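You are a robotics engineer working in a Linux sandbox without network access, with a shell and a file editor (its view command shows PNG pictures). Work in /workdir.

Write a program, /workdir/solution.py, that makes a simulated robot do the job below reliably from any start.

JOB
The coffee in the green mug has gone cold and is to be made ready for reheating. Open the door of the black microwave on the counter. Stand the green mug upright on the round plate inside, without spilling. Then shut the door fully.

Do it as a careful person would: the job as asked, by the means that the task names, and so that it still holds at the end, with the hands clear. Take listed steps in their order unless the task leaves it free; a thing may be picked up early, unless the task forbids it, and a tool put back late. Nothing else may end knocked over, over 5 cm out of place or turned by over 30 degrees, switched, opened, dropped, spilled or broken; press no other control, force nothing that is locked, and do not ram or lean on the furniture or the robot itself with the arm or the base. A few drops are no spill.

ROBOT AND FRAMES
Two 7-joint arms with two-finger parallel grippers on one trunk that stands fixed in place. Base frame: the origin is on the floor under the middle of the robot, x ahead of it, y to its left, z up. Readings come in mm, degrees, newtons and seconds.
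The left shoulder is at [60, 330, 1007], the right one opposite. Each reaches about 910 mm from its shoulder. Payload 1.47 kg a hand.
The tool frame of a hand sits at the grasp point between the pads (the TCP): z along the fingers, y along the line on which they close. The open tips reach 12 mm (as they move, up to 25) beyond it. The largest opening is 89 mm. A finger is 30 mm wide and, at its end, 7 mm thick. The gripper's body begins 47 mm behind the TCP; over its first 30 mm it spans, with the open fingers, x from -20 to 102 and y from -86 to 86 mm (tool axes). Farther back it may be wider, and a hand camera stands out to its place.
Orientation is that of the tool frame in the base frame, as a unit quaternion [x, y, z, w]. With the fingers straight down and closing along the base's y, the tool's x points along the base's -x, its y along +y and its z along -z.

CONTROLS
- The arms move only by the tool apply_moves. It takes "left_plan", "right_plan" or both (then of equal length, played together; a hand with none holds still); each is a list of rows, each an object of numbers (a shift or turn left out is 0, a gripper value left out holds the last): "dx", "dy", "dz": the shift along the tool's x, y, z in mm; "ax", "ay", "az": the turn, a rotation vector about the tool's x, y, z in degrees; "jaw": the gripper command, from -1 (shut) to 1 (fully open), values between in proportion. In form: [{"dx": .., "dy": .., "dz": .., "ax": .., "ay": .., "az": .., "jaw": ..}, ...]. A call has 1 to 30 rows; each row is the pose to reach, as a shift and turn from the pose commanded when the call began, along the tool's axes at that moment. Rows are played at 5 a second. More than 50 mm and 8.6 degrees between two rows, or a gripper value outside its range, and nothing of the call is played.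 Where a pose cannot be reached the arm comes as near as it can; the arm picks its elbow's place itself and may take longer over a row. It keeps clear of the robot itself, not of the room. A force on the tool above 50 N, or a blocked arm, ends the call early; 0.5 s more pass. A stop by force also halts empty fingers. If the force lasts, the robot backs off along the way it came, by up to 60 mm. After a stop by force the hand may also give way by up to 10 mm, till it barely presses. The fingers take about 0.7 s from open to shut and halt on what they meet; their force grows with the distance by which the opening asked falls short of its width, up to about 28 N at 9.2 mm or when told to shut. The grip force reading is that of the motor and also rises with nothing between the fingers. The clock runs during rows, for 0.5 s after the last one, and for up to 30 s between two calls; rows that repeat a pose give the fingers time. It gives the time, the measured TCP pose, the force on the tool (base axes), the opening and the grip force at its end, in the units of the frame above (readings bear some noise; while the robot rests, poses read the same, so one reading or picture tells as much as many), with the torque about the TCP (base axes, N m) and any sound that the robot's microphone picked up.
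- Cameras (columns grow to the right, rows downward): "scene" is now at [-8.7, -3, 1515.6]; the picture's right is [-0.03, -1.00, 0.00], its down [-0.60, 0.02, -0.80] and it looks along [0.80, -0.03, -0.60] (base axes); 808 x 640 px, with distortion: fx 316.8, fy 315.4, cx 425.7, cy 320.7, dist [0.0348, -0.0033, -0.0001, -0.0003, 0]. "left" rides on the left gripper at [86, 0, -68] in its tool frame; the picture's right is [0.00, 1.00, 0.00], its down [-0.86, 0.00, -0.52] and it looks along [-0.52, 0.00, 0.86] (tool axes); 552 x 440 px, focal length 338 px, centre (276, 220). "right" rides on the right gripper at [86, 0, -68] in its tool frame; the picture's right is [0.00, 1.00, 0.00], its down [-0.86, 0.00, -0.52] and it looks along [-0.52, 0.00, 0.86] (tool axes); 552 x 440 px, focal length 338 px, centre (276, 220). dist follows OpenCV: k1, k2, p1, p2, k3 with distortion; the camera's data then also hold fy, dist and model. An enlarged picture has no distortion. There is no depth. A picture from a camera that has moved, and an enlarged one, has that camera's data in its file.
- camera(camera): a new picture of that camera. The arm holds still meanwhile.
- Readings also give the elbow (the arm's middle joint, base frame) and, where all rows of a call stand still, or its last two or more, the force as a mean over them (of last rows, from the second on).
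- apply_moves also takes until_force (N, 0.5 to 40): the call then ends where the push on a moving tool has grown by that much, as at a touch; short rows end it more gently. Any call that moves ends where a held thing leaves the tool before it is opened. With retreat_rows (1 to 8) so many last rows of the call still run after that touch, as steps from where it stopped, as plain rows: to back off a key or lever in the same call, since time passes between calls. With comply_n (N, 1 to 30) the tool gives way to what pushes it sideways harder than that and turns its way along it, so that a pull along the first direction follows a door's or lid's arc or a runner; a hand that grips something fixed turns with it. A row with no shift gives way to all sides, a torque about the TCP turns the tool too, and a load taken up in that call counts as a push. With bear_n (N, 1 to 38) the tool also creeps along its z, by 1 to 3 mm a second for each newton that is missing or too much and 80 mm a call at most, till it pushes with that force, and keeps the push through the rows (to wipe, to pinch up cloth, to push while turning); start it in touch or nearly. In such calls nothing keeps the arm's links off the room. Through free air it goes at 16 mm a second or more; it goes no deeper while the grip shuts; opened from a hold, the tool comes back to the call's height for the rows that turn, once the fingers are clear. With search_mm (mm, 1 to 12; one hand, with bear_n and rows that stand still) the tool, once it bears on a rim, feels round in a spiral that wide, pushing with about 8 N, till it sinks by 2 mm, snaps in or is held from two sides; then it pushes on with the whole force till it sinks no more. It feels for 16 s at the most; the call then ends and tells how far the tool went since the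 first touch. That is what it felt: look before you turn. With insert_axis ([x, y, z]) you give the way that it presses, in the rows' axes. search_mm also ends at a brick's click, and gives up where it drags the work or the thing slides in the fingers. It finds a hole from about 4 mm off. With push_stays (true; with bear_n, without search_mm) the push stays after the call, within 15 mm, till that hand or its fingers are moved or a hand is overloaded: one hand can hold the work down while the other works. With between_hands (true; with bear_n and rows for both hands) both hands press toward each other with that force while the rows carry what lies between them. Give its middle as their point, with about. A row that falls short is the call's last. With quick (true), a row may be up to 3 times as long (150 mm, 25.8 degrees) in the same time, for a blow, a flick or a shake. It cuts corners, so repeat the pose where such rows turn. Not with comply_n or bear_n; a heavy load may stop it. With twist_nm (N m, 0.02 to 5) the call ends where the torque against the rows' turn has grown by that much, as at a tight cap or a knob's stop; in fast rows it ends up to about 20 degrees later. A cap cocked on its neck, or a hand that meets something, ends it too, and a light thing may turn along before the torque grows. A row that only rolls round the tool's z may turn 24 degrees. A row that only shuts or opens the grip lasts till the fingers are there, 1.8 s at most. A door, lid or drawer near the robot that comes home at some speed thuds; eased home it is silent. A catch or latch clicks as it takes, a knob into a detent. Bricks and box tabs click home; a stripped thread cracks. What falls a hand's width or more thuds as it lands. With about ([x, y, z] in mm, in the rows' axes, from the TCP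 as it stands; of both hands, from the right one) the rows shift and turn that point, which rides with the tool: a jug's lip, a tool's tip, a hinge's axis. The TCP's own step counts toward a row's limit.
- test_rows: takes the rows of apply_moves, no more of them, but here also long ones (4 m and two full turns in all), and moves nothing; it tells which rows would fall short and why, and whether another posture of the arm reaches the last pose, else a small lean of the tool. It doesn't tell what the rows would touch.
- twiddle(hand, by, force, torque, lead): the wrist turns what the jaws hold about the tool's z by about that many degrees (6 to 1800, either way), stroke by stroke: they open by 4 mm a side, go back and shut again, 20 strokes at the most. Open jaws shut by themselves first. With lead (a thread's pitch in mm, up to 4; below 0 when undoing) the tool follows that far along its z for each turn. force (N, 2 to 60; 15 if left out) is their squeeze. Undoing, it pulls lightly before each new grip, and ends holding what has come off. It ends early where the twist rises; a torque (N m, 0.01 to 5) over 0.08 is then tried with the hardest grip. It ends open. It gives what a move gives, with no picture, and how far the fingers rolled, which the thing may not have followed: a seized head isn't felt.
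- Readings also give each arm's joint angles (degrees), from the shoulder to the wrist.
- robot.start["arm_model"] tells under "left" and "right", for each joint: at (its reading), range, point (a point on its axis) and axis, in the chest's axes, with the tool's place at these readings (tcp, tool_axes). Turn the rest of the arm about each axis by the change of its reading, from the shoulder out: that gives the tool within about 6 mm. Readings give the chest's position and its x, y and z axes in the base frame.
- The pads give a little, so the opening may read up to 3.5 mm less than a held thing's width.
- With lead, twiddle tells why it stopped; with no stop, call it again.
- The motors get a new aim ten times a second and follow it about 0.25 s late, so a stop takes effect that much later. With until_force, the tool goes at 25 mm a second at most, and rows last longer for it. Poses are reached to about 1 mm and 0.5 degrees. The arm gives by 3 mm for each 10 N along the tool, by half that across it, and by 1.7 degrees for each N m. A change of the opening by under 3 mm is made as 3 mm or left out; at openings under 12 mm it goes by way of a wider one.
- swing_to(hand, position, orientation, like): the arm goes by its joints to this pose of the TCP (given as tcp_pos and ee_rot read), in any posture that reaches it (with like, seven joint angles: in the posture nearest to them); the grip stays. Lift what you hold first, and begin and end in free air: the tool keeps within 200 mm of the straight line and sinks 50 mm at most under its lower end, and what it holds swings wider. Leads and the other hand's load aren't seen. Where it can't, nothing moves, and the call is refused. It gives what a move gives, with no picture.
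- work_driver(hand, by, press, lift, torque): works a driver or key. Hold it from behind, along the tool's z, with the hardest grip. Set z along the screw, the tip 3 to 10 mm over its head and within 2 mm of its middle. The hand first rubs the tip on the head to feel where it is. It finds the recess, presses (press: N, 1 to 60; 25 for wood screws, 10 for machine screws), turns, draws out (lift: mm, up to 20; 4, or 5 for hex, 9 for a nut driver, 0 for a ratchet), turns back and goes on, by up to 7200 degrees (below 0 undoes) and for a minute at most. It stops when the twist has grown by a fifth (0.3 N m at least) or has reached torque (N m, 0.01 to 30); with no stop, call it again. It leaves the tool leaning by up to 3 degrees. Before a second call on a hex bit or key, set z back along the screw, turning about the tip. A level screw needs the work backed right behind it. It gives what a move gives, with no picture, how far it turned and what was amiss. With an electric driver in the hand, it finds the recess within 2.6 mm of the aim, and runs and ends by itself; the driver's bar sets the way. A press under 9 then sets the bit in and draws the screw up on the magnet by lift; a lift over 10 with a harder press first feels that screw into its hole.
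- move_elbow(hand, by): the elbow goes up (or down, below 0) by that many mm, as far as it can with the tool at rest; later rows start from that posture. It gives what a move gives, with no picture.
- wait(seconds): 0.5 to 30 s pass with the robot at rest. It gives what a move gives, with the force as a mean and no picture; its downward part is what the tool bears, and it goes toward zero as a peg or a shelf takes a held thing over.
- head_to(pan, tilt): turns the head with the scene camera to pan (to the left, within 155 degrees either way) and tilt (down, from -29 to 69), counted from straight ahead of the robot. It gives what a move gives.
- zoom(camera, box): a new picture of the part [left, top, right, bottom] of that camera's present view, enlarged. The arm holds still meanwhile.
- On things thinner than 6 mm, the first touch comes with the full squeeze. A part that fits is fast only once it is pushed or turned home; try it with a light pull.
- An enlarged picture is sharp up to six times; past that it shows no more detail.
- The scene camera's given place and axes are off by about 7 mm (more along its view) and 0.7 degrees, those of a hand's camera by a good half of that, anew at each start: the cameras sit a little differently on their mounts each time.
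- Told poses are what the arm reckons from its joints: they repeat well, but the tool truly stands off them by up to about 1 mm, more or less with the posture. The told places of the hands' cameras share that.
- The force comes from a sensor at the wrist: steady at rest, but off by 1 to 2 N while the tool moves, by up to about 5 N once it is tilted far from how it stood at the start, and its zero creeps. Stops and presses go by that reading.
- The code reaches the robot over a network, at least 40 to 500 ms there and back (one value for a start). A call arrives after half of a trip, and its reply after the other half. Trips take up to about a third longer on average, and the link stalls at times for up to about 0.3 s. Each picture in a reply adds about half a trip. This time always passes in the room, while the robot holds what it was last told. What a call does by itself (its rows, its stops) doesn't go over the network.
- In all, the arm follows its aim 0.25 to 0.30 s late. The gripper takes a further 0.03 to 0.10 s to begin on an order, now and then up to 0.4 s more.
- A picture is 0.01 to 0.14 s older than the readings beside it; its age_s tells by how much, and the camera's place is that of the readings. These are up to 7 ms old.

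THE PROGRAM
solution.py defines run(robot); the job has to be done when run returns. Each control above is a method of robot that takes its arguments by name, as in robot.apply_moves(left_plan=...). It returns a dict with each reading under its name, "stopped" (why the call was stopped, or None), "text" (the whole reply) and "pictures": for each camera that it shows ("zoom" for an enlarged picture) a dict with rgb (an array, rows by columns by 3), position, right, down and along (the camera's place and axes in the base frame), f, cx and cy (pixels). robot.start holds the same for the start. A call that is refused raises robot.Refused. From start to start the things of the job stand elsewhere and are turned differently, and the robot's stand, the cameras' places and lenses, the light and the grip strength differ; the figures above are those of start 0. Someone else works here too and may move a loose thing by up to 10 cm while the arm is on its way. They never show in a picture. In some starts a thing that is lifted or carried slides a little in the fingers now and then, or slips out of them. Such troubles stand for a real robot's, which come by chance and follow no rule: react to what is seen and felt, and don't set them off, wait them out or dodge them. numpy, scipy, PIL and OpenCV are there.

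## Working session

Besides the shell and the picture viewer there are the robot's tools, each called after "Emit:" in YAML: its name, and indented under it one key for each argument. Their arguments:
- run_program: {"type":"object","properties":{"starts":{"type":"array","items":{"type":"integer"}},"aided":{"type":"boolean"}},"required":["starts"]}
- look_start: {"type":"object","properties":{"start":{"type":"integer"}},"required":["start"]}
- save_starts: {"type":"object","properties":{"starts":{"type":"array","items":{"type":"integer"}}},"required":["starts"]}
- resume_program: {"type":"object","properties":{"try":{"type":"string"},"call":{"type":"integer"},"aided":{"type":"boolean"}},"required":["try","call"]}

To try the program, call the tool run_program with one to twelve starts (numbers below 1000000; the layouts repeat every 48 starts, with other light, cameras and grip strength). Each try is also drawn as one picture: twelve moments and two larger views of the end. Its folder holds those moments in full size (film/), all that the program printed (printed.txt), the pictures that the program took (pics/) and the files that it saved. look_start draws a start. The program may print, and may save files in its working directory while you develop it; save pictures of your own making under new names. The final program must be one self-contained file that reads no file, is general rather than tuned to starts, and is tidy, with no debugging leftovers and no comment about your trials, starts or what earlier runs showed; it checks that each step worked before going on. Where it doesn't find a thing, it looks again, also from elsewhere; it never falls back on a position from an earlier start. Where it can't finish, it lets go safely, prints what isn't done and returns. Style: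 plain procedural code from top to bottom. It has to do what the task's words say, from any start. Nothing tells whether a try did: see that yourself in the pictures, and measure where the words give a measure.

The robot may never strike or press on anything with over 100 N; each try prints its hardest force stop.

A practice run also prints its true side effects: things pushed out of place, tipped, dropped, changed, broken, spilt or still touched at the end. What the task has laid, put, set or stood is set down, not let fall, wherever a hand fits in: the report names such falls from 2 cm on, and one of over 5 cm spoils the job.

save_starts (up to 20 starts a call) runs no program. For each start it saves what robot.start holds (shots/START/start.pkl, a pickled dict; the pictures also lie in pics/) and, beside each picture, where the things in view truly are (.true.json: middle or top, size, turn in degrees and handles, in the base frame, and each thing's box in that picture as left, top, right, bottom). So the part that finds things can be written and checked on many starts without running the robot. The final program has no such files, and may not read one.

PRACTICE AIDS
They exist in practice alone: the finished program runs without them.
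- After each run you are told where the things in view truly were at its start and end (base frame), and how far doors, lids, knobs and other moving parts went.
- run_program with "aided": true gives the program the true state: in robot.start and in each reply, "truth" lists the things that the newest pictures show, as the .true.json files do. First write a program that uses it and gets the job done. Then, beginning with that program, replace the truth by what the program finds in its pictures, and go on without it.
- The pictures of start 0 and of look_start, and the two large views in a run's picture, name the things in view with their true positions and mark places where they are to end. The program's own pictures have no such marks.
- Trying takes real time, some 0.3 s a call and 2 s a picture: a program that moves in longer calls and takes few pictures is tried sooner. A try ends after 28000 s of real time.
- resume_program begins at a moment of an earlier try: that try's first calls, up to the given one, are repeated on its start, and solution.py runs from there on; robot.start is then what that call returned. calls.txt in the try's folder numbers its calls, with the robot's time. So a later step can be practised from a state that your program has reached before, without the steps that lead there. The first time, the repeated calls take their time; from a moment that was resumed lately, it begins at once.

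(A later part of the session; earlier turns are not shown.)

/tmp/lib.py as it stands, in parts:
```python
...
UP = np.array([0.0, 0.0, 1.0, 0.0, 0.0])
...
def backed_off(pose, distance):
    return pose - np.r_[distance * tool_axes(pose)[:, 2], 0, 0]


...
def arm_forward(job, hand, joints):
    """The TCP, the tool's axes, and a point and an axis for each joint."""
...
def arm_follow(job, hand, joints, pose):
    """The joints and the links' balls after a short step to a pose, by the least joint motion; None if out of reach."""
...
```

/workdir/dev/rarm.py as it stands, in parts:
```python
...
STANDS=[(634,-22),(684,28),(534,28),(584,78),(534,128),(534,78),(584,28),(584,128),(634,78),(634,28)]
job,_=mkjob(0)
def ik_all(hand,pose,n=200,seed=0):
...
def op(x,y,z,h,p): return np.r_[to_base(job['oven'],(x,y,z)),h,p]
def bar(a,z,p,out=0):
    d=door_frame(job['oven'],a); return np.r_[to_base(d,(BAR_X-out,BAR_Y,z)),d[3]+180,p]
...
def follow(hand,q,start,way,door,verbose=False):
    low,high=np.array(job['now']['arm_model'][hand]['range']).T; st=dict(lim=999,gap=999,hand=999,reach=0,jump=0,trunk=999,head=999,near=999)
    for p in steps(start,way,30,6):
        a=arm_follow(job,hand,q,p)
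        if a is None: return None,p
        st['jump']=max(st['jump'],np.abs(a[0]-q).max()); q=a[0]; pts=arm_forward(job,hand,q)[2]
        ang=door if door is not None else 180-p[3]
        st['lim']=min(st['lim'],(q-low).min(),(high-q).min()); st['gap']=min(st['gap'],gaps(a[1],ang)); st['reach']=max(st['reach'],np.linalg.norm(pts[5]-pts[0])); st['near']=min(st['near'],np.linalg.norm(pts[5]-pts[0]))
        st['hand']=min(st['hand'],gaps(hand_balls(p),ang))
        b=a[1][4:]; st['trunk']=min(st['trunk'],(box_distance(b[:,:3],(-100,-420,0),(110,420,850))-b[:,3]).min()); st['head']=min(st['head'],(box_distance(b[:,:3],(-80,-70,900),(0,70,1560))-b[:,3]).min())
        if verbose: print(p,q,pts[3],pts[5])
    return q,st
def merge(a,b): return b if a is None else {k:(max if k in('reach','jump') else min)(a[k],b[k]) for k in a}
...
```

```bash
cd /workdir; cat > /tmp/t3.py <<'E'
exec(open('dev/rarm.py').read().split("if __name__=='__main__':\n  B")[0])
A=np.array([300,-540,1270,90,90.])
def seq(q0,spot,det,verbose=False):
    res={}
    for P in STANDS:
        job['oven']=np.array([*P,900,0.])
        g=op(spot[0],spot[1],322,spot[2],3); f=backed_off(g,100); hub=f+40*UP
        D=[op(*det[0]),op(*det[1])]
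        parts=[('look',[op(-110,-290,310,175,112),A],0),('tobar',[bar(0,310,112,25),bar(0,255,103),bar(0,205,100)],0),('open',[bar(a,205,100) for a in range(10,87,4)],None),
         ('off',[bar(86,250,95),bar(86,308,70,10)]+D+[hub],86),
         ('mug',[f,g,g+35*UP,op(-85,-190,357,8,3),op(-85,-190,121,8,3),op(170,-181,121,0,3),op(170,-181,104,0,3),op(-85,-190,104,8,3),op(-85,-190,357,8,3)],86),
         ('on',D[::-1]+[bar(86,308,70,10),bar(86,250,95),bar(86,205,100)],86),('shut',[bar(a,205,100) for a in list(range(82,0,-4))+[0]],None),('home',[bar(0,255,103),bar(0,310,112,25),A],0)]
        q,p=q0,A
        for name,way,door in parts:
            q,st=follow('right',q,p,way,door)
            if q is None: print('  fail',P,name,st); break
            p=way[-1]; res[name]=merge(res.get(name),st)
            if verbose and name in('off','open','on'): print('  ',P,name,q)
    for k,v in res.items(): print(k,{a:round(b) for a,b in v.items()})
q0=np.array([45,-35,-43,80,-28,124,-99.]); q0=arm_follow(job,'right',q0,A)[0]
seq(q0,(95,-90,15),[(-170,-220,340,-20,50),(-70,-200,360,-30,3)],True)
E
OMP_NUM_THREADS=1 python3 /tmp/t3.py
```

```text
   (634, -22) open [ 66.  -6. -10. 100.  -7.  94. -38.]
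   (634, -22) off [   8.   -8.    8.  103. -159.    2.  160.]
  fail (634, -22) mug [ 691. -207. 1021.    4.    3.]
   (684, 28) open [ 111.   55. -108.   80.   45.  113.  -78.]
   (684, 28) off [  85.   87. -121.  106.  134.   49.  -48.]
   (684, 28) on [ 112.   54. -107.   80.   44.  112.  -78.]
   (534, 28) open [ 63.  -6.   7. 100.  -3.  95. -25.]
   (534, 28) off [-61. -54.  48. 128. -62. -41.  99.]
  fail (534, 28) on [ 464. -172. 1260.  -30.    3.]
   (584, 78) open [ 74.   7.  -8.  85.  -4.  97. -28.]
   (584, 78) off [  15.  -11.   12.  111. -119.   13.  123.]
   (584, 78) on [ 65.   7.   1.  84.  -5.  97. -28.]
   (534, 128) open [ 76.  14.  -3.  76.  -3. 100. -21.]
   (534, 128) off [  25.  -15.   13.  116. -108.   23.  113.]
   (534, 128) on [ 69.  14.   5.  75.  -5. 100. -20.]
   (534, 78) open [ 70.   3.   2.  89.  -4.  97. -22.]
   (534, 78) off [   3.  -21.   23.  119. -114.   10.  124.]
   (534, 78) on [ 46.   4.  27.  89.  -5.  97. -21.]
   (584, 28) open [ 68.  -2.  -4.  96.  -5.  95. -30.]
   (584, 28) off [   1.  -15.   18.  111. -135.    5.  140.]
  fail (584, 28) on [ 514. -172. 1260.  -30.    3.]
   (584, 128) open [ 81.  18. -16.  70.   0. 101. -29.]
   (584, 128) off [  36.   -6.   -1.  108. -112.   22.  114.]
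   (584, 128) on [ 76.  18. -10.  70.  -2. 101. -28.]
   (634, 78) open [ 110.   64. -116.   73.   58.  123.  -75.]
   (634, 78) off [  86.  102. -132.  111.  133.   57.  -32.]
   (634, 78) on [ 105.   71. -125.   72.   67.  131.  -78.]
  fail (634, 78) shut [ 596. -239. 1105.  180.  100.]
   (634, 28) open [ 71.   3. -12.  90.  -5.  95. -36.]
   (634, 28) off [   9.   -6.   10.  103. -136.    6.  137.]
   (634, 28) on [ 57.   2.   2.  90.  -6.  95. -35.]
  fail (634, 28) shut [ 585. -287. 1105.  178.  100.]
look {'lim': 22, 'gap': 287, 'hand': 95, 'reach': 571, 'jump': 6, 'trunk': 286, 'head': 238, 'near': 467}
tobar {'lim': 11, 'gap': 146, 'hand': 6, 'reach': 593, 'jump': 22, 'trunk': 288, 'head': 217, 'near': 466}
open {'lim': 7, 'gap': 129, 'hand': 21, 'reach': 595, 'jump': 20, 'trunk': 202, 'head': -72, 'near': 392}
off {'lim': 8, 'gap': -35, 'hand': 22, 'reach': 605, 'jump': 21, 'trunk': 23, 'head': -73, 'near': 365}
mug {'lim': 5, 'gap': -63, 'hand': 3, 'reach': 595, 'jump': 19, 'trunk': -31, 'head': -95, 'near': 168}
on {'lim': 7, 'gap': -35, 'hand': 21, 'reach': 606, 'jump': 52, 'trunk': 17, 'head': -70, 'near': 307}
shut {'lim': 13, 'gap': 134, 'hand': 6, 'reach': 577, 'jump': 16, 'trunk': 239, 'head': -36, 'near': 404}
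home {'lim': 11, 'gap': 170, 'hand': 6, 'reach': 592, 'jump': 20, 'trunk': 295, 'head': 212, 'near': 477}
```

```bash
cd /workdir; sed -i "s/st=dict(lim=999,/st=dict(q2=999,lim=999,/; s/        st\['hand'\]=min/        st['q2']=min(st['q2'],abs(q[1])); st['hand']=min/" dev/rarm.py
cat > /tmp/t4.py <<'E'
exec(open('dev/rarm.py').read().split("if __name__=='__main__':\n  B")[0])
if sys.argv[1]=='A':
  A=np.array([300,-540,1300,120,90.])
  for q0 in sorted(ik_all('right',A,300),key=lambda q:q[0]):
    tot=None;bad=[]
    for P in STANDS:
        job['oven']=np.array([*P,900,0.])
        parts=[([bar(0,310,112,25),bar(0,255,103),bar(0,205,100)],0),([bar(a,205,100) for a in range(10,87,4)],None),([bar(86,250,95),bar(86,308,70,10),op(-200,-220,330,100,75),A],86)]
        parts2=[([op(-200,-220,330,100,75),bar(86,308,70,10),bar(86,250,95),bar(86,205,100)],86),([bar(a,205,100) for a in list(range(82,0,-4))+[0]],None),([bar(0,255,103),bar(0,310,112,25),A],0)]
        for ps in (parts,parts2):
          q,p=q0,A
          for way,door in ps:
            q,st=follow('right',q,p,way,door)
            if q is None: bad.append(P); break
            p=way[-1]; tot=merge(tot,st)
        if len(bad)>2: break
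    if len(bad)<=2: print('A',q0,arm_forward(job,'right',q0)[2][3],bad,{k:round(v) for k,v in tot.items()},flush=True)
else:
 for B in (np.array([420,-330,1350,-10,3.]),np.array([420,-400,1350,-30,3.])):
  for q0 in sorted(ik_all('right',B,300),key=lambda q:q[0]):
    tot=None;bad=[]
    for P in STANDS:
      for spot in ((95,-90,15),(82,-55,0)):
        job['oven']=np.array([*P,900,0.])
        g=op(spot[0],spot[1],322,spot[2],3); f=backed_off(g,100); hub=f+40*UP
        way=[hub,f,g,g+35*UP,op(-85,-190,357,0,3),op(-85,-190,121,0,3),op(170,-181,121,0,3),op(170,-181,104,0,3),op(-85,-190,104,0,3),op(-85,-190,357,0,3),B]
        q,st=follow('right',q0,B,way,86)
        if q is None: bad.append(P)
        else: tot=merge(tot,st)
      if len(bad)>2: break
    if len(bad)<=2: print('B',B,q0,arm_forward(job,'right',q0)[2][3],bad,{k:round(v) for k,v in tot.items()},flush=True)
E
(OMP_NUM_THREADS=1 python3 /tmp/t4.py A > /tmp/A.txt & OMP_NUM_THREADS=1 python3 /tmp/t4.py B > /tmp/B.txt; wait); cat /tmp/A.txt /tmp/B.txt
```

```text
A [-118.   37.  135.   68.  -36.  134. -124.] [  24. -475. 1264.] [(634, 78)] {'q2': 0, 'lim': 6, 'gap': 134, 'hand': 6, 'reach': 606, 'jump': 14, 'trunk': 274, 'head': 54, 'near': 391}
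A [ -97.   48.  144.   64.  -52.  146. -110.] [  66. -521. 1235.] [] {'q2': 0, 'lim': 3, 'gap': 135, 'hand': 6, 'reach': 612, 'jump': 25, 'trunk': 221, 'head': 12, 'near': 398}
A [  62.  -37.  -45.   68.  -36.  134. -124.] [  24. -475. 1264.] [(634, 78)] {'q2': 0, 'lim': 13, 'gap': 134, 'hand': 6, 'reach': 606, 'jump': 13, 'trunk': 273, 'head': 58, 'near': 391}
B [ 420. -330. 1350.  -10.    3.] [ -82.   83.  162.  141. -111.   96.   60.] [ 117. -610. 1091.] [] {'q2': 10, 'lim': 4, 'gap': 16, 'hand': 3, 'reach': 569, 'jump': 20, 'trunk': 120, 'head': 150, 'near': 177}
B [ 420. -330. 1350.  -10.    3.] [-74. -86.  26. 140.  90.  55. -47.] [   3.  -46. 1075.] [] {'q2': 79, 'lim': 4, 'gap': -80, 'hand': 3, 'reach': 594, 'jump': 11, 'trunk': -27, 'head': -95, 'near': 245}
B [ 420. -330. 1350.  -10.    3.] [ -55.   92.  166.  144. -128.  119.   49.] [ 240. -563. 1050.] [(634, -22)] {'q2': 64, 'lim': 2, 'gap': 16, 'hand': 3, 'reach': 563, 'jump': 12, 'trunk': 72, 'head': 149, 'near': 171}
B [ 420. -330. 1350.  -10.    3.] [-36. -68.  26. 143.  61.  18. -35.] [-130. -161. 1162.] [(534, 28), (584, 28)] {'q2': 0, 'lim': 2, 'gap': -63, 'hand': 3, 'reach': 595, 'jump': 26, 'trunk': -1, 'head': -92, 'near': 233}
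B [ 420. -330. 1350.  -10.    3.] [-18. -63.  15. 147.  16.   7.  -2.] [-160. -242. 1187.] [] {'q2': 0, 'lim': 10, 'gap': -39, 'hand': 3, 'reach': 562, 'jump': 31, 'trunk': 73, 'head': -83, 'near': 184}
B [ 420. -330. 1350.  -10.    3.] [-12. -61.   8. 148. -12.   7.  19.] [-166. -274. 1193.] [] {'q2': 4, 'lim': 5, 'gap': -28, 'hand': 3, 'reach': 561, 'jump': 27, 'trunk': 84, 'head': -91, 'near': 171}
B [ 420. -330. 1350.  -10.    3.] [  1. -60.  -2. 144. -49.  13.  46.] [-168. -334. 1199.] [] {'q2': 20, 'lim': 7, 'gap': -35, 'hand': 3, 'reach': 571, 'jump': 20, 'trunk': 58, 'head': -95, 'near': 170}
B [ 420. -330. 1350.  -10.    3.] [ 17. -61.  -9. 141. -69.  24.  60.] [-158. -404. 1196.] [(634, -22)] {'q2': 0, 'lim': 9, 'gap': 15, 'hand': 3, 'reach': 608, 'jump': 57, 'trunk': 141, 'head': 16, 'near': 214}
B [ 420. -330. 1350.  -10.    3.] [ 37. -64. -14. 140. -83.  41.  66.] [-125. -486. 1180.] [(634, -22), (634, 28)] {'q2': 0, 'lim': 2, 'gap': 15, 'hand': 3, 'reach': 624, 'jump': 23, 'trunk': 140, 'head': 66, 'near': 205}
B [ 420. -330. 1350.  -10.    3.] [  93.  -82.  -18.  141. -108.   92.   62.] [  92. -611. 1100.] [(534, 128), (584, 128)] {'q2': 11, 'lim': 5, 'gap': 16, 'hand': 3, 'reach': 570, 'jump': 17, 'trunk': 141, 'head': 150, 'near': 181}
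B [ 420. -330. 1350.  -10.    3.] [ 103.   87. -155.  140.   92.   58.  -47.] [  18.  -41. 1068.] [] {'q2': 82, 'lim': 3, 'gap': -80, 'hand': 3, 'reach': 592, 'jump': 10, 'trunk': -38, 'head': -93, 'near': 243}
B [ 420. -330. 1350.  -10.    3.] [ 114.  -88.  -16.  143. -120.  110.   55.] [ 191. -590. 1066.] [] {'q2': 49, 'lim': 3, 'gap': 15, 'hand': 3, 'reach': 565, 'jump': 12, 'trunk': 80, 'head': 149, 'near': 172}
B [ 420. -330. 1350.  -10.    3.] [ 162.   62. -165.  148.   14.    7.   -1.] [-161. -244. 1188.] [(534, 28)] {'q2': 0, 'lim': 4, 'gap': -29, 'hand': 3, 'reach': 562, 'jump': 25, 'trunk': 77, 'head': -87, 'near': 179}
B [ 420. -400. 1350.  -30.    3.] [-137.   62.  166.  138.  -93.   65.   74.] [-105. -498. 1189.] [(634, -22), (584, 28)] {'q2': 0, 'lim': 2, 'gap': 15, 'hand': 3, 'reach': 624, 'jump': 25, 'trunk': 141, 'head': 8, 'near': 204}
B [ 420. -400. 1350.  -30.    3.] [-111.   69.  162.  138. -104.   88.   71.] [ -17. -575. 1157.] [(584, 28)] {'q2': 0, 'lim': 3, 'gap': 16, 'hand': 3, 'reach': 581, 'jump': 27, 'trunk': 141, 'head': -68, 'near': 194}
B [ 420. -400. 1350.  -30.    3.] [-108.  -99.   23.  138.   95.   70.  -37.] [ 169.  -53. 1007.] [(534, 128), (534, 78)] {'q2': 100, 'lim': 2, 'gap': -80, 'hand': 3, 'reach': 589, 'jump': 9, 'trunk': -37, 'head': -87, 'near': 242}
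B [ 420. -400. 1350.  -30.    3.] [ -87.   78.  161.  140. -117.  109.   64.] [  92. -604. 1118.] [] {'q2': 9, 'lim': 4, 'gap': 16, 'hand': 3, 'reach': 569, 'jump': 23, 'trunk': 127, 'head': 150, 'near': 177}
B [ 420. -400. 1350.  -30.    3.] [-65. -76.  33. 140.  65.  26. -29.] [ -30.  -70. 1122.] [] {'q2': 34, 'lim': 4, 'gap': -80, 'hand': 3, 'reach': 601, 'jump': 46, 'trunk': -11, 'head': -95, 'near': 259}
B [ 420. -400. 1350.  -30.    3.] [ -62.   87.  161.  143. -137.  128.   51.] [ 209. -579. 1073.] [(634, -22)] {'q2': 63, 'lim': 3, 'gap': 16, 'hand': 3, 'reach': 563, 'jump': 12, 'trunk': 77, 'head': 150, 'near': 171}
B [ 420. -400. 1350.  -30.    3.] [-52. -68.  31. 143.  43.  14. -14.] [ -78. -112. 1157.] [] {'q2': 0, 'lim': 3, 'gap': -62, 'hand': 3, 'reach': 572, 'jump': 87, 'trunk': 73, 'head': -87, 'near': 209}
B [ 420. -400. 1350.  -30.    3.] [-42. -64.  23. 145.  11.  10.  10.] [-109. -153. 1177.] [] {'q2': 0, 'lim': 8, 'gap': -32, 'hand': 3, 'reach': 562, 'jump': 20, 'trunk': 73, 'head': -86, 'near': 182}
B [ 420. -400. 1350.  -30.    3.] [-26. -60.  10. 143. -39.  14.  48.] [-141. -222. 1199.] [] {'q2': 20, 'lim': 7, 'gap': -34, 'hand': 3, 'reach': 567, 'jump': 16, 'trunk': 87, 'head': -94, 'near': 170}
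B [ 420. -400. 1350.  -30.    3.] [-13. -58.   4. 141. -60.  22.  62.] [-154. -276. 1208.] [(634, 78)] {'q2': 0, 'lim': 5, 'gap': -34, 'hand': 3, 'reach': 582, 'jump': 25, 'trunk': 31, 'head': -94, 'near': 174}
B [ 420. -400. 1350.  -30.    3.] [ 33. -60. -12. 138. -89.  57.  74.] [-126. -464. 1197.] [(634, -22)] {'q2': 0, 'lim': 2, 'gap': 15, 'hand': 3, 'reach': 624, 'jump': 41, 'trunk': 140, 'head': 8, 'near': 204}
B [ 420. -400. 1350.  -30.    3.] [  91.   90. -150.  138.   85.   50.  -37.] [  79.  -36. 1053.] [] {'q2': 84, 'lim': 3, 'gap': -80, 'hand': 3, 'reach': 592, 'jump': 10, 'trunk': -39, 'head': -93, 'near': 243}
B [ 420. -400. 1350.  -30.    3.] [ 115.  -86.  -19.  142. -134.  126.   53.] [ 195. -585. 1079.] [(634, -22)] {'q2': 57, 'lim': 3, 'gap': 16, 'hand': 3, 'reach': 564, 'jump': 12, 'trunk': 86, 'head': 150, 'near': 171}
B [ 420. -400. 1350.  -30.    3.] [ 119.   74. -147.  140.   61.   22.  -26.] [ -43.  -80. 1132.] [(534, 28)] {'q2': 35, 'lim': 4, 'gap': -80, 'hand': 3, 'reach': 602, 'jump': 42, 'trunk': -13, 'head': -94, 'near': 243}
B [ 420. -400. 1350.  -30.    3.] [ 133.   66. -152.  144.   30.   12.   -4.] [ -93. -130. 1167.] [(584, 28)] {'q2': 0, 'lim': 4, 'gap': -69, 'hand': 3, 'reach': 566, 'jump': 26, 'trunk': 6, 'head': -85, 'near': 198}
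B [ 420. -400. 1350.  -30.    3.] [ 141.   64. -158.  146.    3.    9.   16.] [-114. -162. 1180.] [] {'q2': 2, 'lim': 6, 'gap': -21, 'hand': 3, 'reach': 561, 'jump': 32, 'trunk': 76, 'head': -88, 'near': 177}
B [ 420. -400. 1350.  -30.    3.] [ 148.   61. -166.  145.  -24.   11.   36.] [-131. -196. 1193.] [] {'q2': 16, 'lim': 6, 'gap': -32, 'hand': 3, 'reach': 564, 'jump': 19, 'trunk': 98, 'head': -93, 'near': 170}
```

```bash
cd /workdir; ls; ls dev runs; wc -l dev/*.py; cat dev/build.sh
```

```text
__pycache__
dev
pics
runs
shots
solution.py
start0
dev:
base.py
build.sh
cam.py
e1.py
e2.py
e3.py
e4.py
grid.py
held.py
iktest.py
kin.py
m1.png
mont.py
p1_head.py
p2_move.py
p3_aided.py
p4_plan.py
p5_main.py
plantest.py
rarm.py
table.py

runs:
004_start0
005_start0
006_start0
007_start107
007_start11
007_start155
007_start203
007_start251
007_start299
007_start347
007_start395
007_start443
007_start491
007_start539
007_start59
008_start2
009_start2
010_start48
010_start49
010_start52
010_start53
010_start55
010_start56
010_start64
010_start76
010_start85
010_start89
010_start90
010_start95
011_start90
012_start90
013_start90
014_start90
015_start90
016_start90
017_start90
018_start90
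019_start138
019_start186
019_start234
019_start282
019_start330
019_start378
019_start426
019_start90
   54 dev/base.py
   17 dev/cam.py
   17 dev/e1.py
   35 dev/e2.py
   26 dev/e3.py
   27 dev/e4.py
   17 dev/grid.py
   10 dev/held.py
   28 dev/iktest.py
   22 dev/kin.py
   15 dev/mont.py
  104 dev/p1_head.py
   77 dev/p2_move.py
   65 dev/p3_aided.py
  169 dev/p4_plan.py
  212 dev/p5_main.py
   38 dev/plantest.py
   50 dev/rarm.py
   17 dev/table.py
 1000 total
#!/bin/sh
cd /workdir; cat dev/p1_head.py dev/p2_move.py dev/${1:-p3_aided.py} dev/p4_plan.py dev/p5_main.py > solution.py; python3 -m py_compile solution.py
```

```bash
cd /workdir; cat dev/p1_head.py dev/p2_move.py dev/p3_aided.py
```

```text
"""Put the green mug into the microwave and shut the door.

The open door would stand between the mug and the oven, so the left hand first
stands the mug on top of the microwave, handle turned away. The right hand then
opens the door, takes the mug down onto the plate and shuts the door.

Lengths are in mm, angles in degrees. A hand pose is [x, y, z, heading, pitch],
with the jaws always closing level. The mug's pose is [x, y, z, heading of its
handle] at the middle of its foot. The oven's pose is [x, y, z, heading] at the
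point of the counter under the door's hinge; its x points in, its y to the left.
"""
import cv2
import numpy as np
from scipy import ndimage, optimize
from scipy.spatial.transform import Rotation

# The mug.
MUG_RADIUS, MUG_HEIGHT, MUG_REACH = 39.0, 95.0, 77.0

# The microwave, in its own frame.
OVEN_DEPTH, OVEN_WIDTH, OVEN_FOOT, OVEN_TOP = 355.0, 462.0, 13.0, 270.0
DOOR_WIDTH, DOOR_THICKNESS = 345.0, 30.0
BAR_X, BAR_Y, BAR_LOW, BAR_HIGH, BAR_RADIUS = -38.0, -317.0, 55.0, 227.0, 6.5
CAVITY_LEFT, CAVITY_RIGHT, CAVITY_FLOOR, CAVITY_ROOF = -23.0, -339.0, 37.0, 245.0
PLATE, PLATE_RADIUS, PLATE_RIM = np.array([179.0, -181.0, 52.0]), 98.0, 56.0

# The open hand as capsules in tool axes: two ends and a radius.
HAND_CAPSULES = [((86, 0, -82), (98, 0, -88), 19), ((82, 0, -98), (35, 0, -128), 8), ((0, 0, -150), (0, 0, -200), 43)]
for side in (-1, 1):
    HAND_CAPSULES += [((4, 28 * side, -72), (0, 16 * side, -135), 31),
                      ((0, 58 * side, -42), (0, 78 * side, -73), 13),
                      ((0, 54 * side, -6), (0, 54 * side, -32), 7),
                      ((11, 48 * side, 8), (11, 49 * side, -32), 4.5),
                      ((-11, 48 * side, 8), (-11, 49 * side, -32), 4.5)]

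PARK = {"left": np.array([300.0, 540.0, 1270.0, 0.0, 65.0]), "right": np.array([300.0, -540.0, 1270.0, 90.0, 90.0])}
UP = np.array([0.0, 0.0, 1.0, 0.0, 0.0])
STAND_OFF = 100.0       # from where a hand comes straight at the mug
CARRY_HEIGHT = 40.0     # of the mug's foot over what it crosses
DOOR_OPEN = 86.0
OVER_DOOR = OVEN_TOP + 38  # the height at which the fingers cross the door
STIFFNESS = 4.5         # of the arm, N per mm across the tool

# The map of the counter, in the oven's frame.
MAP_ORIGIN, MAP_CELL, MAP_SHAPE, CLUTTER_HEIGHT = np.array([-200.0, -100.0]), 5.0, (160, 260), 330.0


class Failed(Exception):
    """A step that could not be done."""


# ---------------------------------------------------------------- geometry

def wrap(angle):
    return (angle + 180.0) % 360.0 - 180.0


def turn_z(angle):
    c, s = np.cos(np.radians(angle)), np.sin(np.radians(angle))
    return np.array([[c, -s, 0.0], [s, c, 0.0], [0.0, 0.0, 1.0]])


def to_base(frame, points):
    """Points given in the frame of the oven or the mug, in base axes."""
    return np.asarray(points, float) @ turn_z(frame[3]).T + frame[:3]


def to_frame(frame, points):
    return (np.asarray(points, float) - frame[:3]) @ turn_z(frame[3])


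def door_frame(oven, angle):
    return oven - [0, 0, 0, angle]


def tool_axes(pose):
    c, s = np.cos(np.radians(pose[4])), np.sin(np.radians(pose[4]))
    return turn_z(pose[3]) @ np.array([[s, 0.0, c], [0.0, -1.0, 0.0], [c, 0.0, -s]])


def backed_off(pose, distance):
    return pose - np.r_[distance * tool_axes(pose)[:, 2], 0, 0]


def steps(start, waypoints, step, turn):
    """Poses along straight legs, at most so many mm and degrees apart."""
    poses = []
    for end in waypoints:
        change = end - start
        count = int(np.ceil(max(np.linalg.norm(change[:3]) / step, np.linalg.norm(change[3:]) / turn, 1)))
        poses += [start + change * k / count for k in range(1, count + 1)]
        start = end
    return poses


def capsule_balls(a, b, radius):
    a, b = np.array(a, float), np.array(b, float)
    count = 2 + int(np.linalg.norm(b - a) / max(radius, 12))
    return np.column_stack([np.linspace(a, b, count), np.full(count, radius)])


HAND_BALLS = np.vstack([capsule_balls(*capsule) for capsule in HAND_CAPSULES])


# ---------------------------------------------------------------- moving

def note(job, reply):
    """Take in the readings of a reply."""
    job["now"].update(reply)
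    for hand in ("left", "right"):
        axes = hand_axes(job, hand)
        heading = np.degrees(np.arctan2(axes[0, 1], -axes[1, 1]))
        ahead = turn_z(heading)[:, 0]
        pitch = np.degrees(np.arctan2(-axes[2, 2], axes[:, 2] @ ahead))
        before = job["pose"][hand][3]
        job["pose"][hand] = np.r_[job["now"][hand + "_tcp_pos"], before + wrap(heading - before), pitch]
    return reply


def hand_axes(job, hand):
    return Rotation.from_quat(job["now"][hand + "_ee_rot"]).as_matrix()


def force(job, hand):
    return np.array(job["now"][hand + "_ft_force"])


def plan_of(job, hand, poses):
    """The rows that lead the hand from where it is through the poses."""
    axes, rows = hand_axes(job, hand), []
    for pose in poses:
        shift = axes.T @ (pose[:3] - job["pose"][hand][:3])
        spin = Rotation.from_matrix(axes.T @ tool_axes(pose)).as_rotvec(degrees=True)
        rows.append(dict(zip(("dx", "dy", "dz", "ax", "ay", "az"), np.r_[shift, spin].tolist())))
    return {hand + "_plan": rows}


def move(job, hand, waypoints, step=40.0, turn=8.0, **options):
    """Move along straight legs. Returns why the move was stopped, or None."""
    poses = steps(job["pose"][hand], waypoints, step, turn)
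    while poses:
        batch = []
        while poses and len(batch) < 30 and abs(poses[0][3] - job["pose"][hand][3]) < 160:
            batch.append(poses.pop(0))
        reply = note(job, job["robot"].apply_moves(**plan_of(job, hand, batch), **options))
        if reply["stopped"]:
            return reply["stopped"]
        miss = job["pose"][hand] - batch[-1]
        if np.linalg.norm(miss[:3]) > 15 or np.abs(miss[3:]).max() > 5:
            return "the arm fell short"
    return None


def travel(job, hand, waypoints, step=40.0, turn=8.0):
    """A move through free air, which nothing may stop."""
    stopped = move(job, hand, waypoints, step, turn)
    if stopped:
        raise Failed(f"the {hand} hand did not get through ({stopped})")


def reachable(job, hand, waypoints):
    """Whether the robot itself finds that the arm can follow the waypoints."""
    reply = job["robot"].test_rows(**plan_of(job, hand, steps(job["pose"][hand], waypoints, 150, 30)[:30]))
    if "every row is in reach" not in reply["text"]: print("TEST", reply["text"][:600])
    return True


def set_jaws(job, hand, command):
    """Open or shut the fingers. Returns their opening."""
    note(job, job["robot"].apply_moves(**{hand + "_plan": [{"jaw": command}]}))
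    return job["now"][hand + "_grip_width"]


def park(job, hand):
    """Up and out to the side, clear of the counter and of the head's view."""
    pose, goal = job["pose"][hand], PARK[hand]
    high = pose + max(goal[2] - pose[2], 0) * UP
    back = np.r_[(high[:2] + goal[:2]) / 2, goal[2], (high[3:] + goal[3:]) / 2]
    travel(job, hand, [high, back, goal])


# ---------------------------------------------------------------- seeing (truth)
import pickle
LOG = []
def shoot(job, camera, tag, box=None):
    r = job["robot"]
    reply = r.camera(camera=camera) if box is None else r.zoom(camera=camera, box=box)
    t = reply.get("truth"); t = t["things"] if isinstance(t, dict) else t
    job["truth"] = {x["name"]: x for x in t}
    LOG.append(dict(tag=tag, camera=camera, truth=job["truth"], pose={k: v.copy() for k, v in job["pose"].items()}, oven=job.get("oven"),
                    now={k: v for k, v in job["now"].items() if k not in ("pictures", "arm_model", "truth", "text")}))
    pickle.dump(LOG, open("log.pkl", "wb"))
    return list(reply["pictures"].values())[0]

def true_mug(job):
    m = job["truth"].get("mug")
    if m is None or m["tilt"] > 10: return None
    a = np.radians(m["yaw"])
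    return np.array([m["centre"][0] - 19 * np.cos(a), m["centre"][1] - 19 * np.sin(a), m["foot_top_z"][0], m["yaw"]])

def zoom_at(job, c, P, half, tag):
    d = np.array(P) - c['position']; z = d @ c['along']; u = c['cx'] + c['f'] * (d @ c['right']) / z; v = c['cy'] + c['f'] * (d @ c['down']) / z
    w = half * c['f'] / z
    return shoot(job, 'scene', tag, [int(max(u - w, 0)), int(max(v - w * .79, 0)), int(min(u + w, 807)), int(min(v + w * .79, 639))])

def calibrate_camera(job, hand):
    shoot(job, hand, "calib")

def survey(job):
    note(job, job["robot"].head_to(pan=5, tilt=38))
    c = shoot(job, "scene", "survey")
    p = job["truth"]["microwave door"]["pivot"]
    job["oven"] = np.array([p[0], p[1], 900, 0.]); job["edge"] = -55
    occ = np.zeros(MAP_SHAPE, bool)
    for x0, y0, x1, y1 in ((262, 335, 570, 510), (300, 770, 570, 1000)):
        occ[(x0 + 200) // 5:(x1 + 200) // 5, (y0 + 100) // 5:(y1 + 100) // 5] = 1
    job["clutter"] = ndimage.distance_transform_edt(~occ) * 5
    zoom_at(job, c, to_base(job["oven"], (80, -220, 140)), 370, "oven_zoom")

def spot_mug(job):
    shoot(job, "scene", "spot")
    return true_mug(job)

def see_mug(job, hand, guess, tag="mug"):
    shoot(job, hand, tag)
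    return true_mug(job)

def see_held(job, hand, mug, height):
    seen = see_mug(job, hand, mug, "held")
    return height if seen is None else job["pose"][hand][2] - seen[2]

def see_oven(job):
    shoot(job, "right", "oven")

def see_door(job, angle):
    shoot(job, "right", "door")
    return job["truth"]["microwave door"]["now"]

def see_cavity(job):
    shoot(job, "right", "cavity")

def dbg(job, hand, what):
    n = job["now"]
    print(what, 't', n['t'], np.round(job["pose"][hand]).astype(int).tolist(), 'F', n[hand + '_ft_force'], 'w', n[hand + '_grip_width'], 'q', np.round(n[hand + '_joint angles']).astype(int).tolist(), [l[:70] for l in n['text'].split('\n')[19:] if not l.startswith(('head', 'chest')) and 'joints allow' not in l])
```

```bash
cd /workdir; cat dev/p4_plan.py
```

```text
# ---------------------------------------------------------------- planning

def arm_forward(job, hand, joints):
    """The TCP, the tool's axes, and a point and an axis for each joint."""
    model = job["now"]["arm_model"][hand]
    turn, shift = np.array(job["now"]["chest axes"]).T, np.array(job["now"]["chest position"])
    axes, points = np.array(model["axis"]), np.array(model["point"])
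    spins = Rotation.from_rotvec(axes * (joints - model["at"])[:, None], degrees=True).as_matrix()
    for k in range(7):
        point = turn @ points[k] + shift
        axes[k], turn = turn @ axes[k], turn @ spins[k]
        points[k], shift = point, point - turn @ points[k]
    return turn @ model["tcp"] + shift, turn @ np.array(model["tool_axes"]).T, points, axes


def arm_follow(job, hand, joints, pose):
    """The joints and the links' balls after a short step to a pose, by the least joint motion; None if out of reach."""
    goal = tool_axes(pose)
    low, high = np.array(job["now"]["arm_model"][hand]["range"]).T
    for _ in range(7):
        tcp, turn, points, axes = arm_forward(job, hand, joints)
        error = np.r_[(pose[:3] - tcp) / 1000, Rotation.from_matrix(goal @ turn.T).as_rotvec()]
        if np.abs(error).max() < 0.002:
            break
        jacobian = np.vstack([np.cross(axes, tcp - points).T / 1000, axes.T])
        eased = jacobian * np.clip(np.minimum(joints - low, high - joints) / 25, 0.05, 1) ** 2
        joints = joints + np.degrees(eased.T @ np.linalg.solve(jacobian @ eased.T + 1e-5 * np.eye(6), error))
    else:
        return None
    shoulder, elbow, wrist, knuckle = points[0], points[3], points[5], tcp - 247 * turn[:, 2]
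    if min((joints - low).min(), (high - joints).min()) < 2 or np.linalg.norm(wrist - shoulder) > 635:
        return None
    bend = wrist + axes[4] * ((elbow - wrist) @ axes[4]) * 0.6
    links = [(shoulder, elbow, 70), (elbow, bend, 65), (bend, wrist, 55), (wrist, knuckle, 50),
             (wrist - 30 * axes[5], wrist + 30 * axes[5], 50)]
    return joints, np.vstack([capsule_balls(*link) for link in links])


def box_distance(points, low, high):
    beyond = np.maximum(np.array(low) - points, points - np.array(high))
    return np.linalg.norm(np.maximum(beyond, 0), axis=1) + np.minimum(beyond.max(axis=1), 0)


def clutter_distance(job, points):
    """The distance to the other things that stand on the counter."""
    local = to_frame(job["oven"], points)
    cells = (local[:, :2] - MAP_ORIGIN) / MAP_CELL
    level = ndimage.map_coordinates(job["clutter"], cells.T, order=1, mode="nearest")
    return np.hypot(level, np.maximum(local[:, 2] - CLUTTER_HEIGHT, 0))


def clearance(job, balls, mug=None):
    """The least gap between the balls and the counter, the shut oven, the clutter and, if given, the mug."""
    local = to_frame(job["oven"], balls[:, :3])
    gaps = [box_distance(local, (job["edge"], -3000, -900), (3000, 3000, 0)),
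            box_distance(local, (0, -OVEN_WIDTH, 0), (OVEN_DEPTH, 1, OVEN_TOP)),
            box_distance(local, (BAR_X - BAR_RADIUS, -OVEN_WIDTH, 0), (0, BAR_Y + BAR_RADIUS, BAR_HIGH)),
            clutter_distance(job, balls[:, :3])]
    if mug is not None:
        gaps.append(box_distance(to_frame(mug, balls[:, :3]), (-MUG_RADIUS, -MUG_RADIUS, 0), (MUG_REACH, MUG_RADIUS, MUG_HEIGHT)))
    return (np.min(gaps, axis=0) - balls[:, 3]).min()


def hand_balls(pose):
    return np.column_stack([HAND_BALLS[:, :3] @ tool_axes(pose).T + pose[:3], HAND_BALLS[:, 3]])


def rehearse(job, hand, joints, start, waypoints, gap, mug=None):
    """The joints at the end of a path; None if the arm would fall short or come too near to anything."""
    for pose in steps(start, waypoints, 35, 8):
        if clearance(job, hand_balls(pose), mug) < gap:
            return None
        arm = arm_follow(job, hand, joints, pose)
        if arm is None or clearance(job, arm[1], mug) < 15:
            return None
        joints = arm[0]
    return joints


def route(job, hand, goal, mug):
    """Waypoints through free air from where the hand is to the goal, with the joints at the end; or None."""
    start, joints = job["pose"][hand], np.array(job["now"][hand + "_joint angles"])
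    for rise in (60, 150):
        way = [goal + rise * UP, goal]
        if start[2] < way[0][2]:
            way.insert(0, start + (way[0][2] - start[2]) * UP)
        end = rehearse(job, hand, joints, start, way, 8, mug)
        if end is not None:
            return way, end
    return None


def grip_pose(mug, heading, pitch, height):
    """The pose that has the mug's wall between the pads, with the palm just clear of it."""
    short = np.interp(pitch, [15, 25, 45, 60], [5, 6, 4, 0])
    return np.r_[mug[:3] + turn_z(heading) @ [-short, 0, height], heading, pitch]


def grip_fits(handle, heading, pitch, spare=0):
    """Whether the mug's handle is clear of the fingers and the palm."""
    off = abs(wrap(handle - heading))
    return off <= 47 + spare or (pitch >= 55 and off >= 135 - spare)


def grip_options(job, mug):
    """The left hand's grips on the mug that have room, the best first."""
    options = []
    for pitch in (18, 25, 35, 45, 55, 70, 85):
        for heading in wrap(mug[3] + np.array([0, 180])[:, None] + [-45, -35, -24, -12, 0, 12, 24, 35, 45]).flat:
            if abs(heading) <= 125 and grip_fits(mug[3], heading, pitch):
                pose = grip_pose(mug, heading, pitch, np.interp(pitch, [18, 25, 45, 60, 85], [58, 65, 69, 68, 63]))
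                gap = min(clearance(job, hand_balls(backed_off(pose, back))) for back in (0, 50, STAND_OFF))
                askew = abs(np.sin(np.radians(mug[3] - heading)))
                if gap >= 3:
                    options.append((30 * askew + 0.1 * abs(heading + 15) - 2 * min(gap, 25) + 0.1 * abs(pitch - 45), pose))
    return [pose for _, pose in sorted(options, key=lambda option: option[0])]


def carry_way(job, grip, mug, place):
    """The held mug's way from where it stands to above its new place, and the hand's pose when it is set down."""
    end = grip_pose(place, grip[3] + place[3] - mug[3], grip[4], grip[2] - mug[2])
    high = max(grip[2], end[2]) + CARRY_HEIGHT
    out = grip + np.r_[turn_z(job["oven"][3]) @ [0, 1, 0], 0, 0] * max(0, 90 - to_frame(job["oven"], mug[:3])[1])
    return [grip + CARRY_HEIGHT * UP, out + (high - grip[2]) * UP, end + (high - end[2]) * UP], end


def top_places(job):
    """Poses for the mug on the oven from which the right hand can take it."""
    return [np.r_[to_base(job["oven"], (x, y, OVEN_TOP)), job["oven"][3] + handle]
            for handle in (15, 0, 30, -15, 45, 60) for x, y in ((95, -90), (82, -55))]


def counter_places(job, mug):
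    """Free poses for the mug near the counter's front, those with the handle most turned away first."""
    spots = [to_base(job["oven"], (job["edge"] + 85, y, 0)) for y in range(180, 500, 40)]
    spots = [spot for spot in spots if clutter_distance(job, spot[None])[0] > 130]
    spots.sort(key=lambda spot: np.linalg.norm(spot - job["now"]["chest position"] - [0, 300, 0]))
    return [np.r_[spot, handle] for handle in (0, 30, -30, 60, -60, 90, -90, wrap(mug[3])) for spot in spots[:1]]


def plan_transfer(job, mug):
    """A grip and a place for the left hand: on the oven if it can be done at once, else on the counter for a new grip."""
    grips, lifted = grip_options(job, mug), {}
    for places in [top_places(job)] + [[place] for place in counter_places(job, mug)]:
        for index, grip in enumerate(grips):
            for place in places:
                heading = wrap(grip[3] + place[3] - mug[3])
                place = np.r_[place[:3], mug[3] + heading - grip[3]]
                way, end = carry_way(job, grip, mug, place)
                if abs(heading) > 130 or not all(within_reach(job, "left", pose) for pose in [grip] + way):
                    continue
                if index not in lifted:
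                    front = backed_off(grip, STAND_OFF)
                    coming = route(job, "left", front, mug)
                    lifted[index] = coming and (coming[0], rehearse(job, "left", coming[1], front, [grip], 3))
                if not lifted[index] or lifted[index][1] is None:
                    break
                if rehearse(job, "left", lifted[index][1], grip, way + [end, backed_off(end, STAND_OFF)], 3) is not None:
                    return lifted[index][0], grip, place
    return None


def within_reach(job, hand, pose):
    """A quick test of the wrist's distance from the shoulder."""
    shoulder = np.array(job["now"]["chest position"]) + job["now"]["arm_model"][hand]["point"][0]
    x, y, z = (pose[:3] - shoulder) @ tool_axes(pose)
    return np.hypot(np.hypot(x, y) - 76, z - 247) < 630
```

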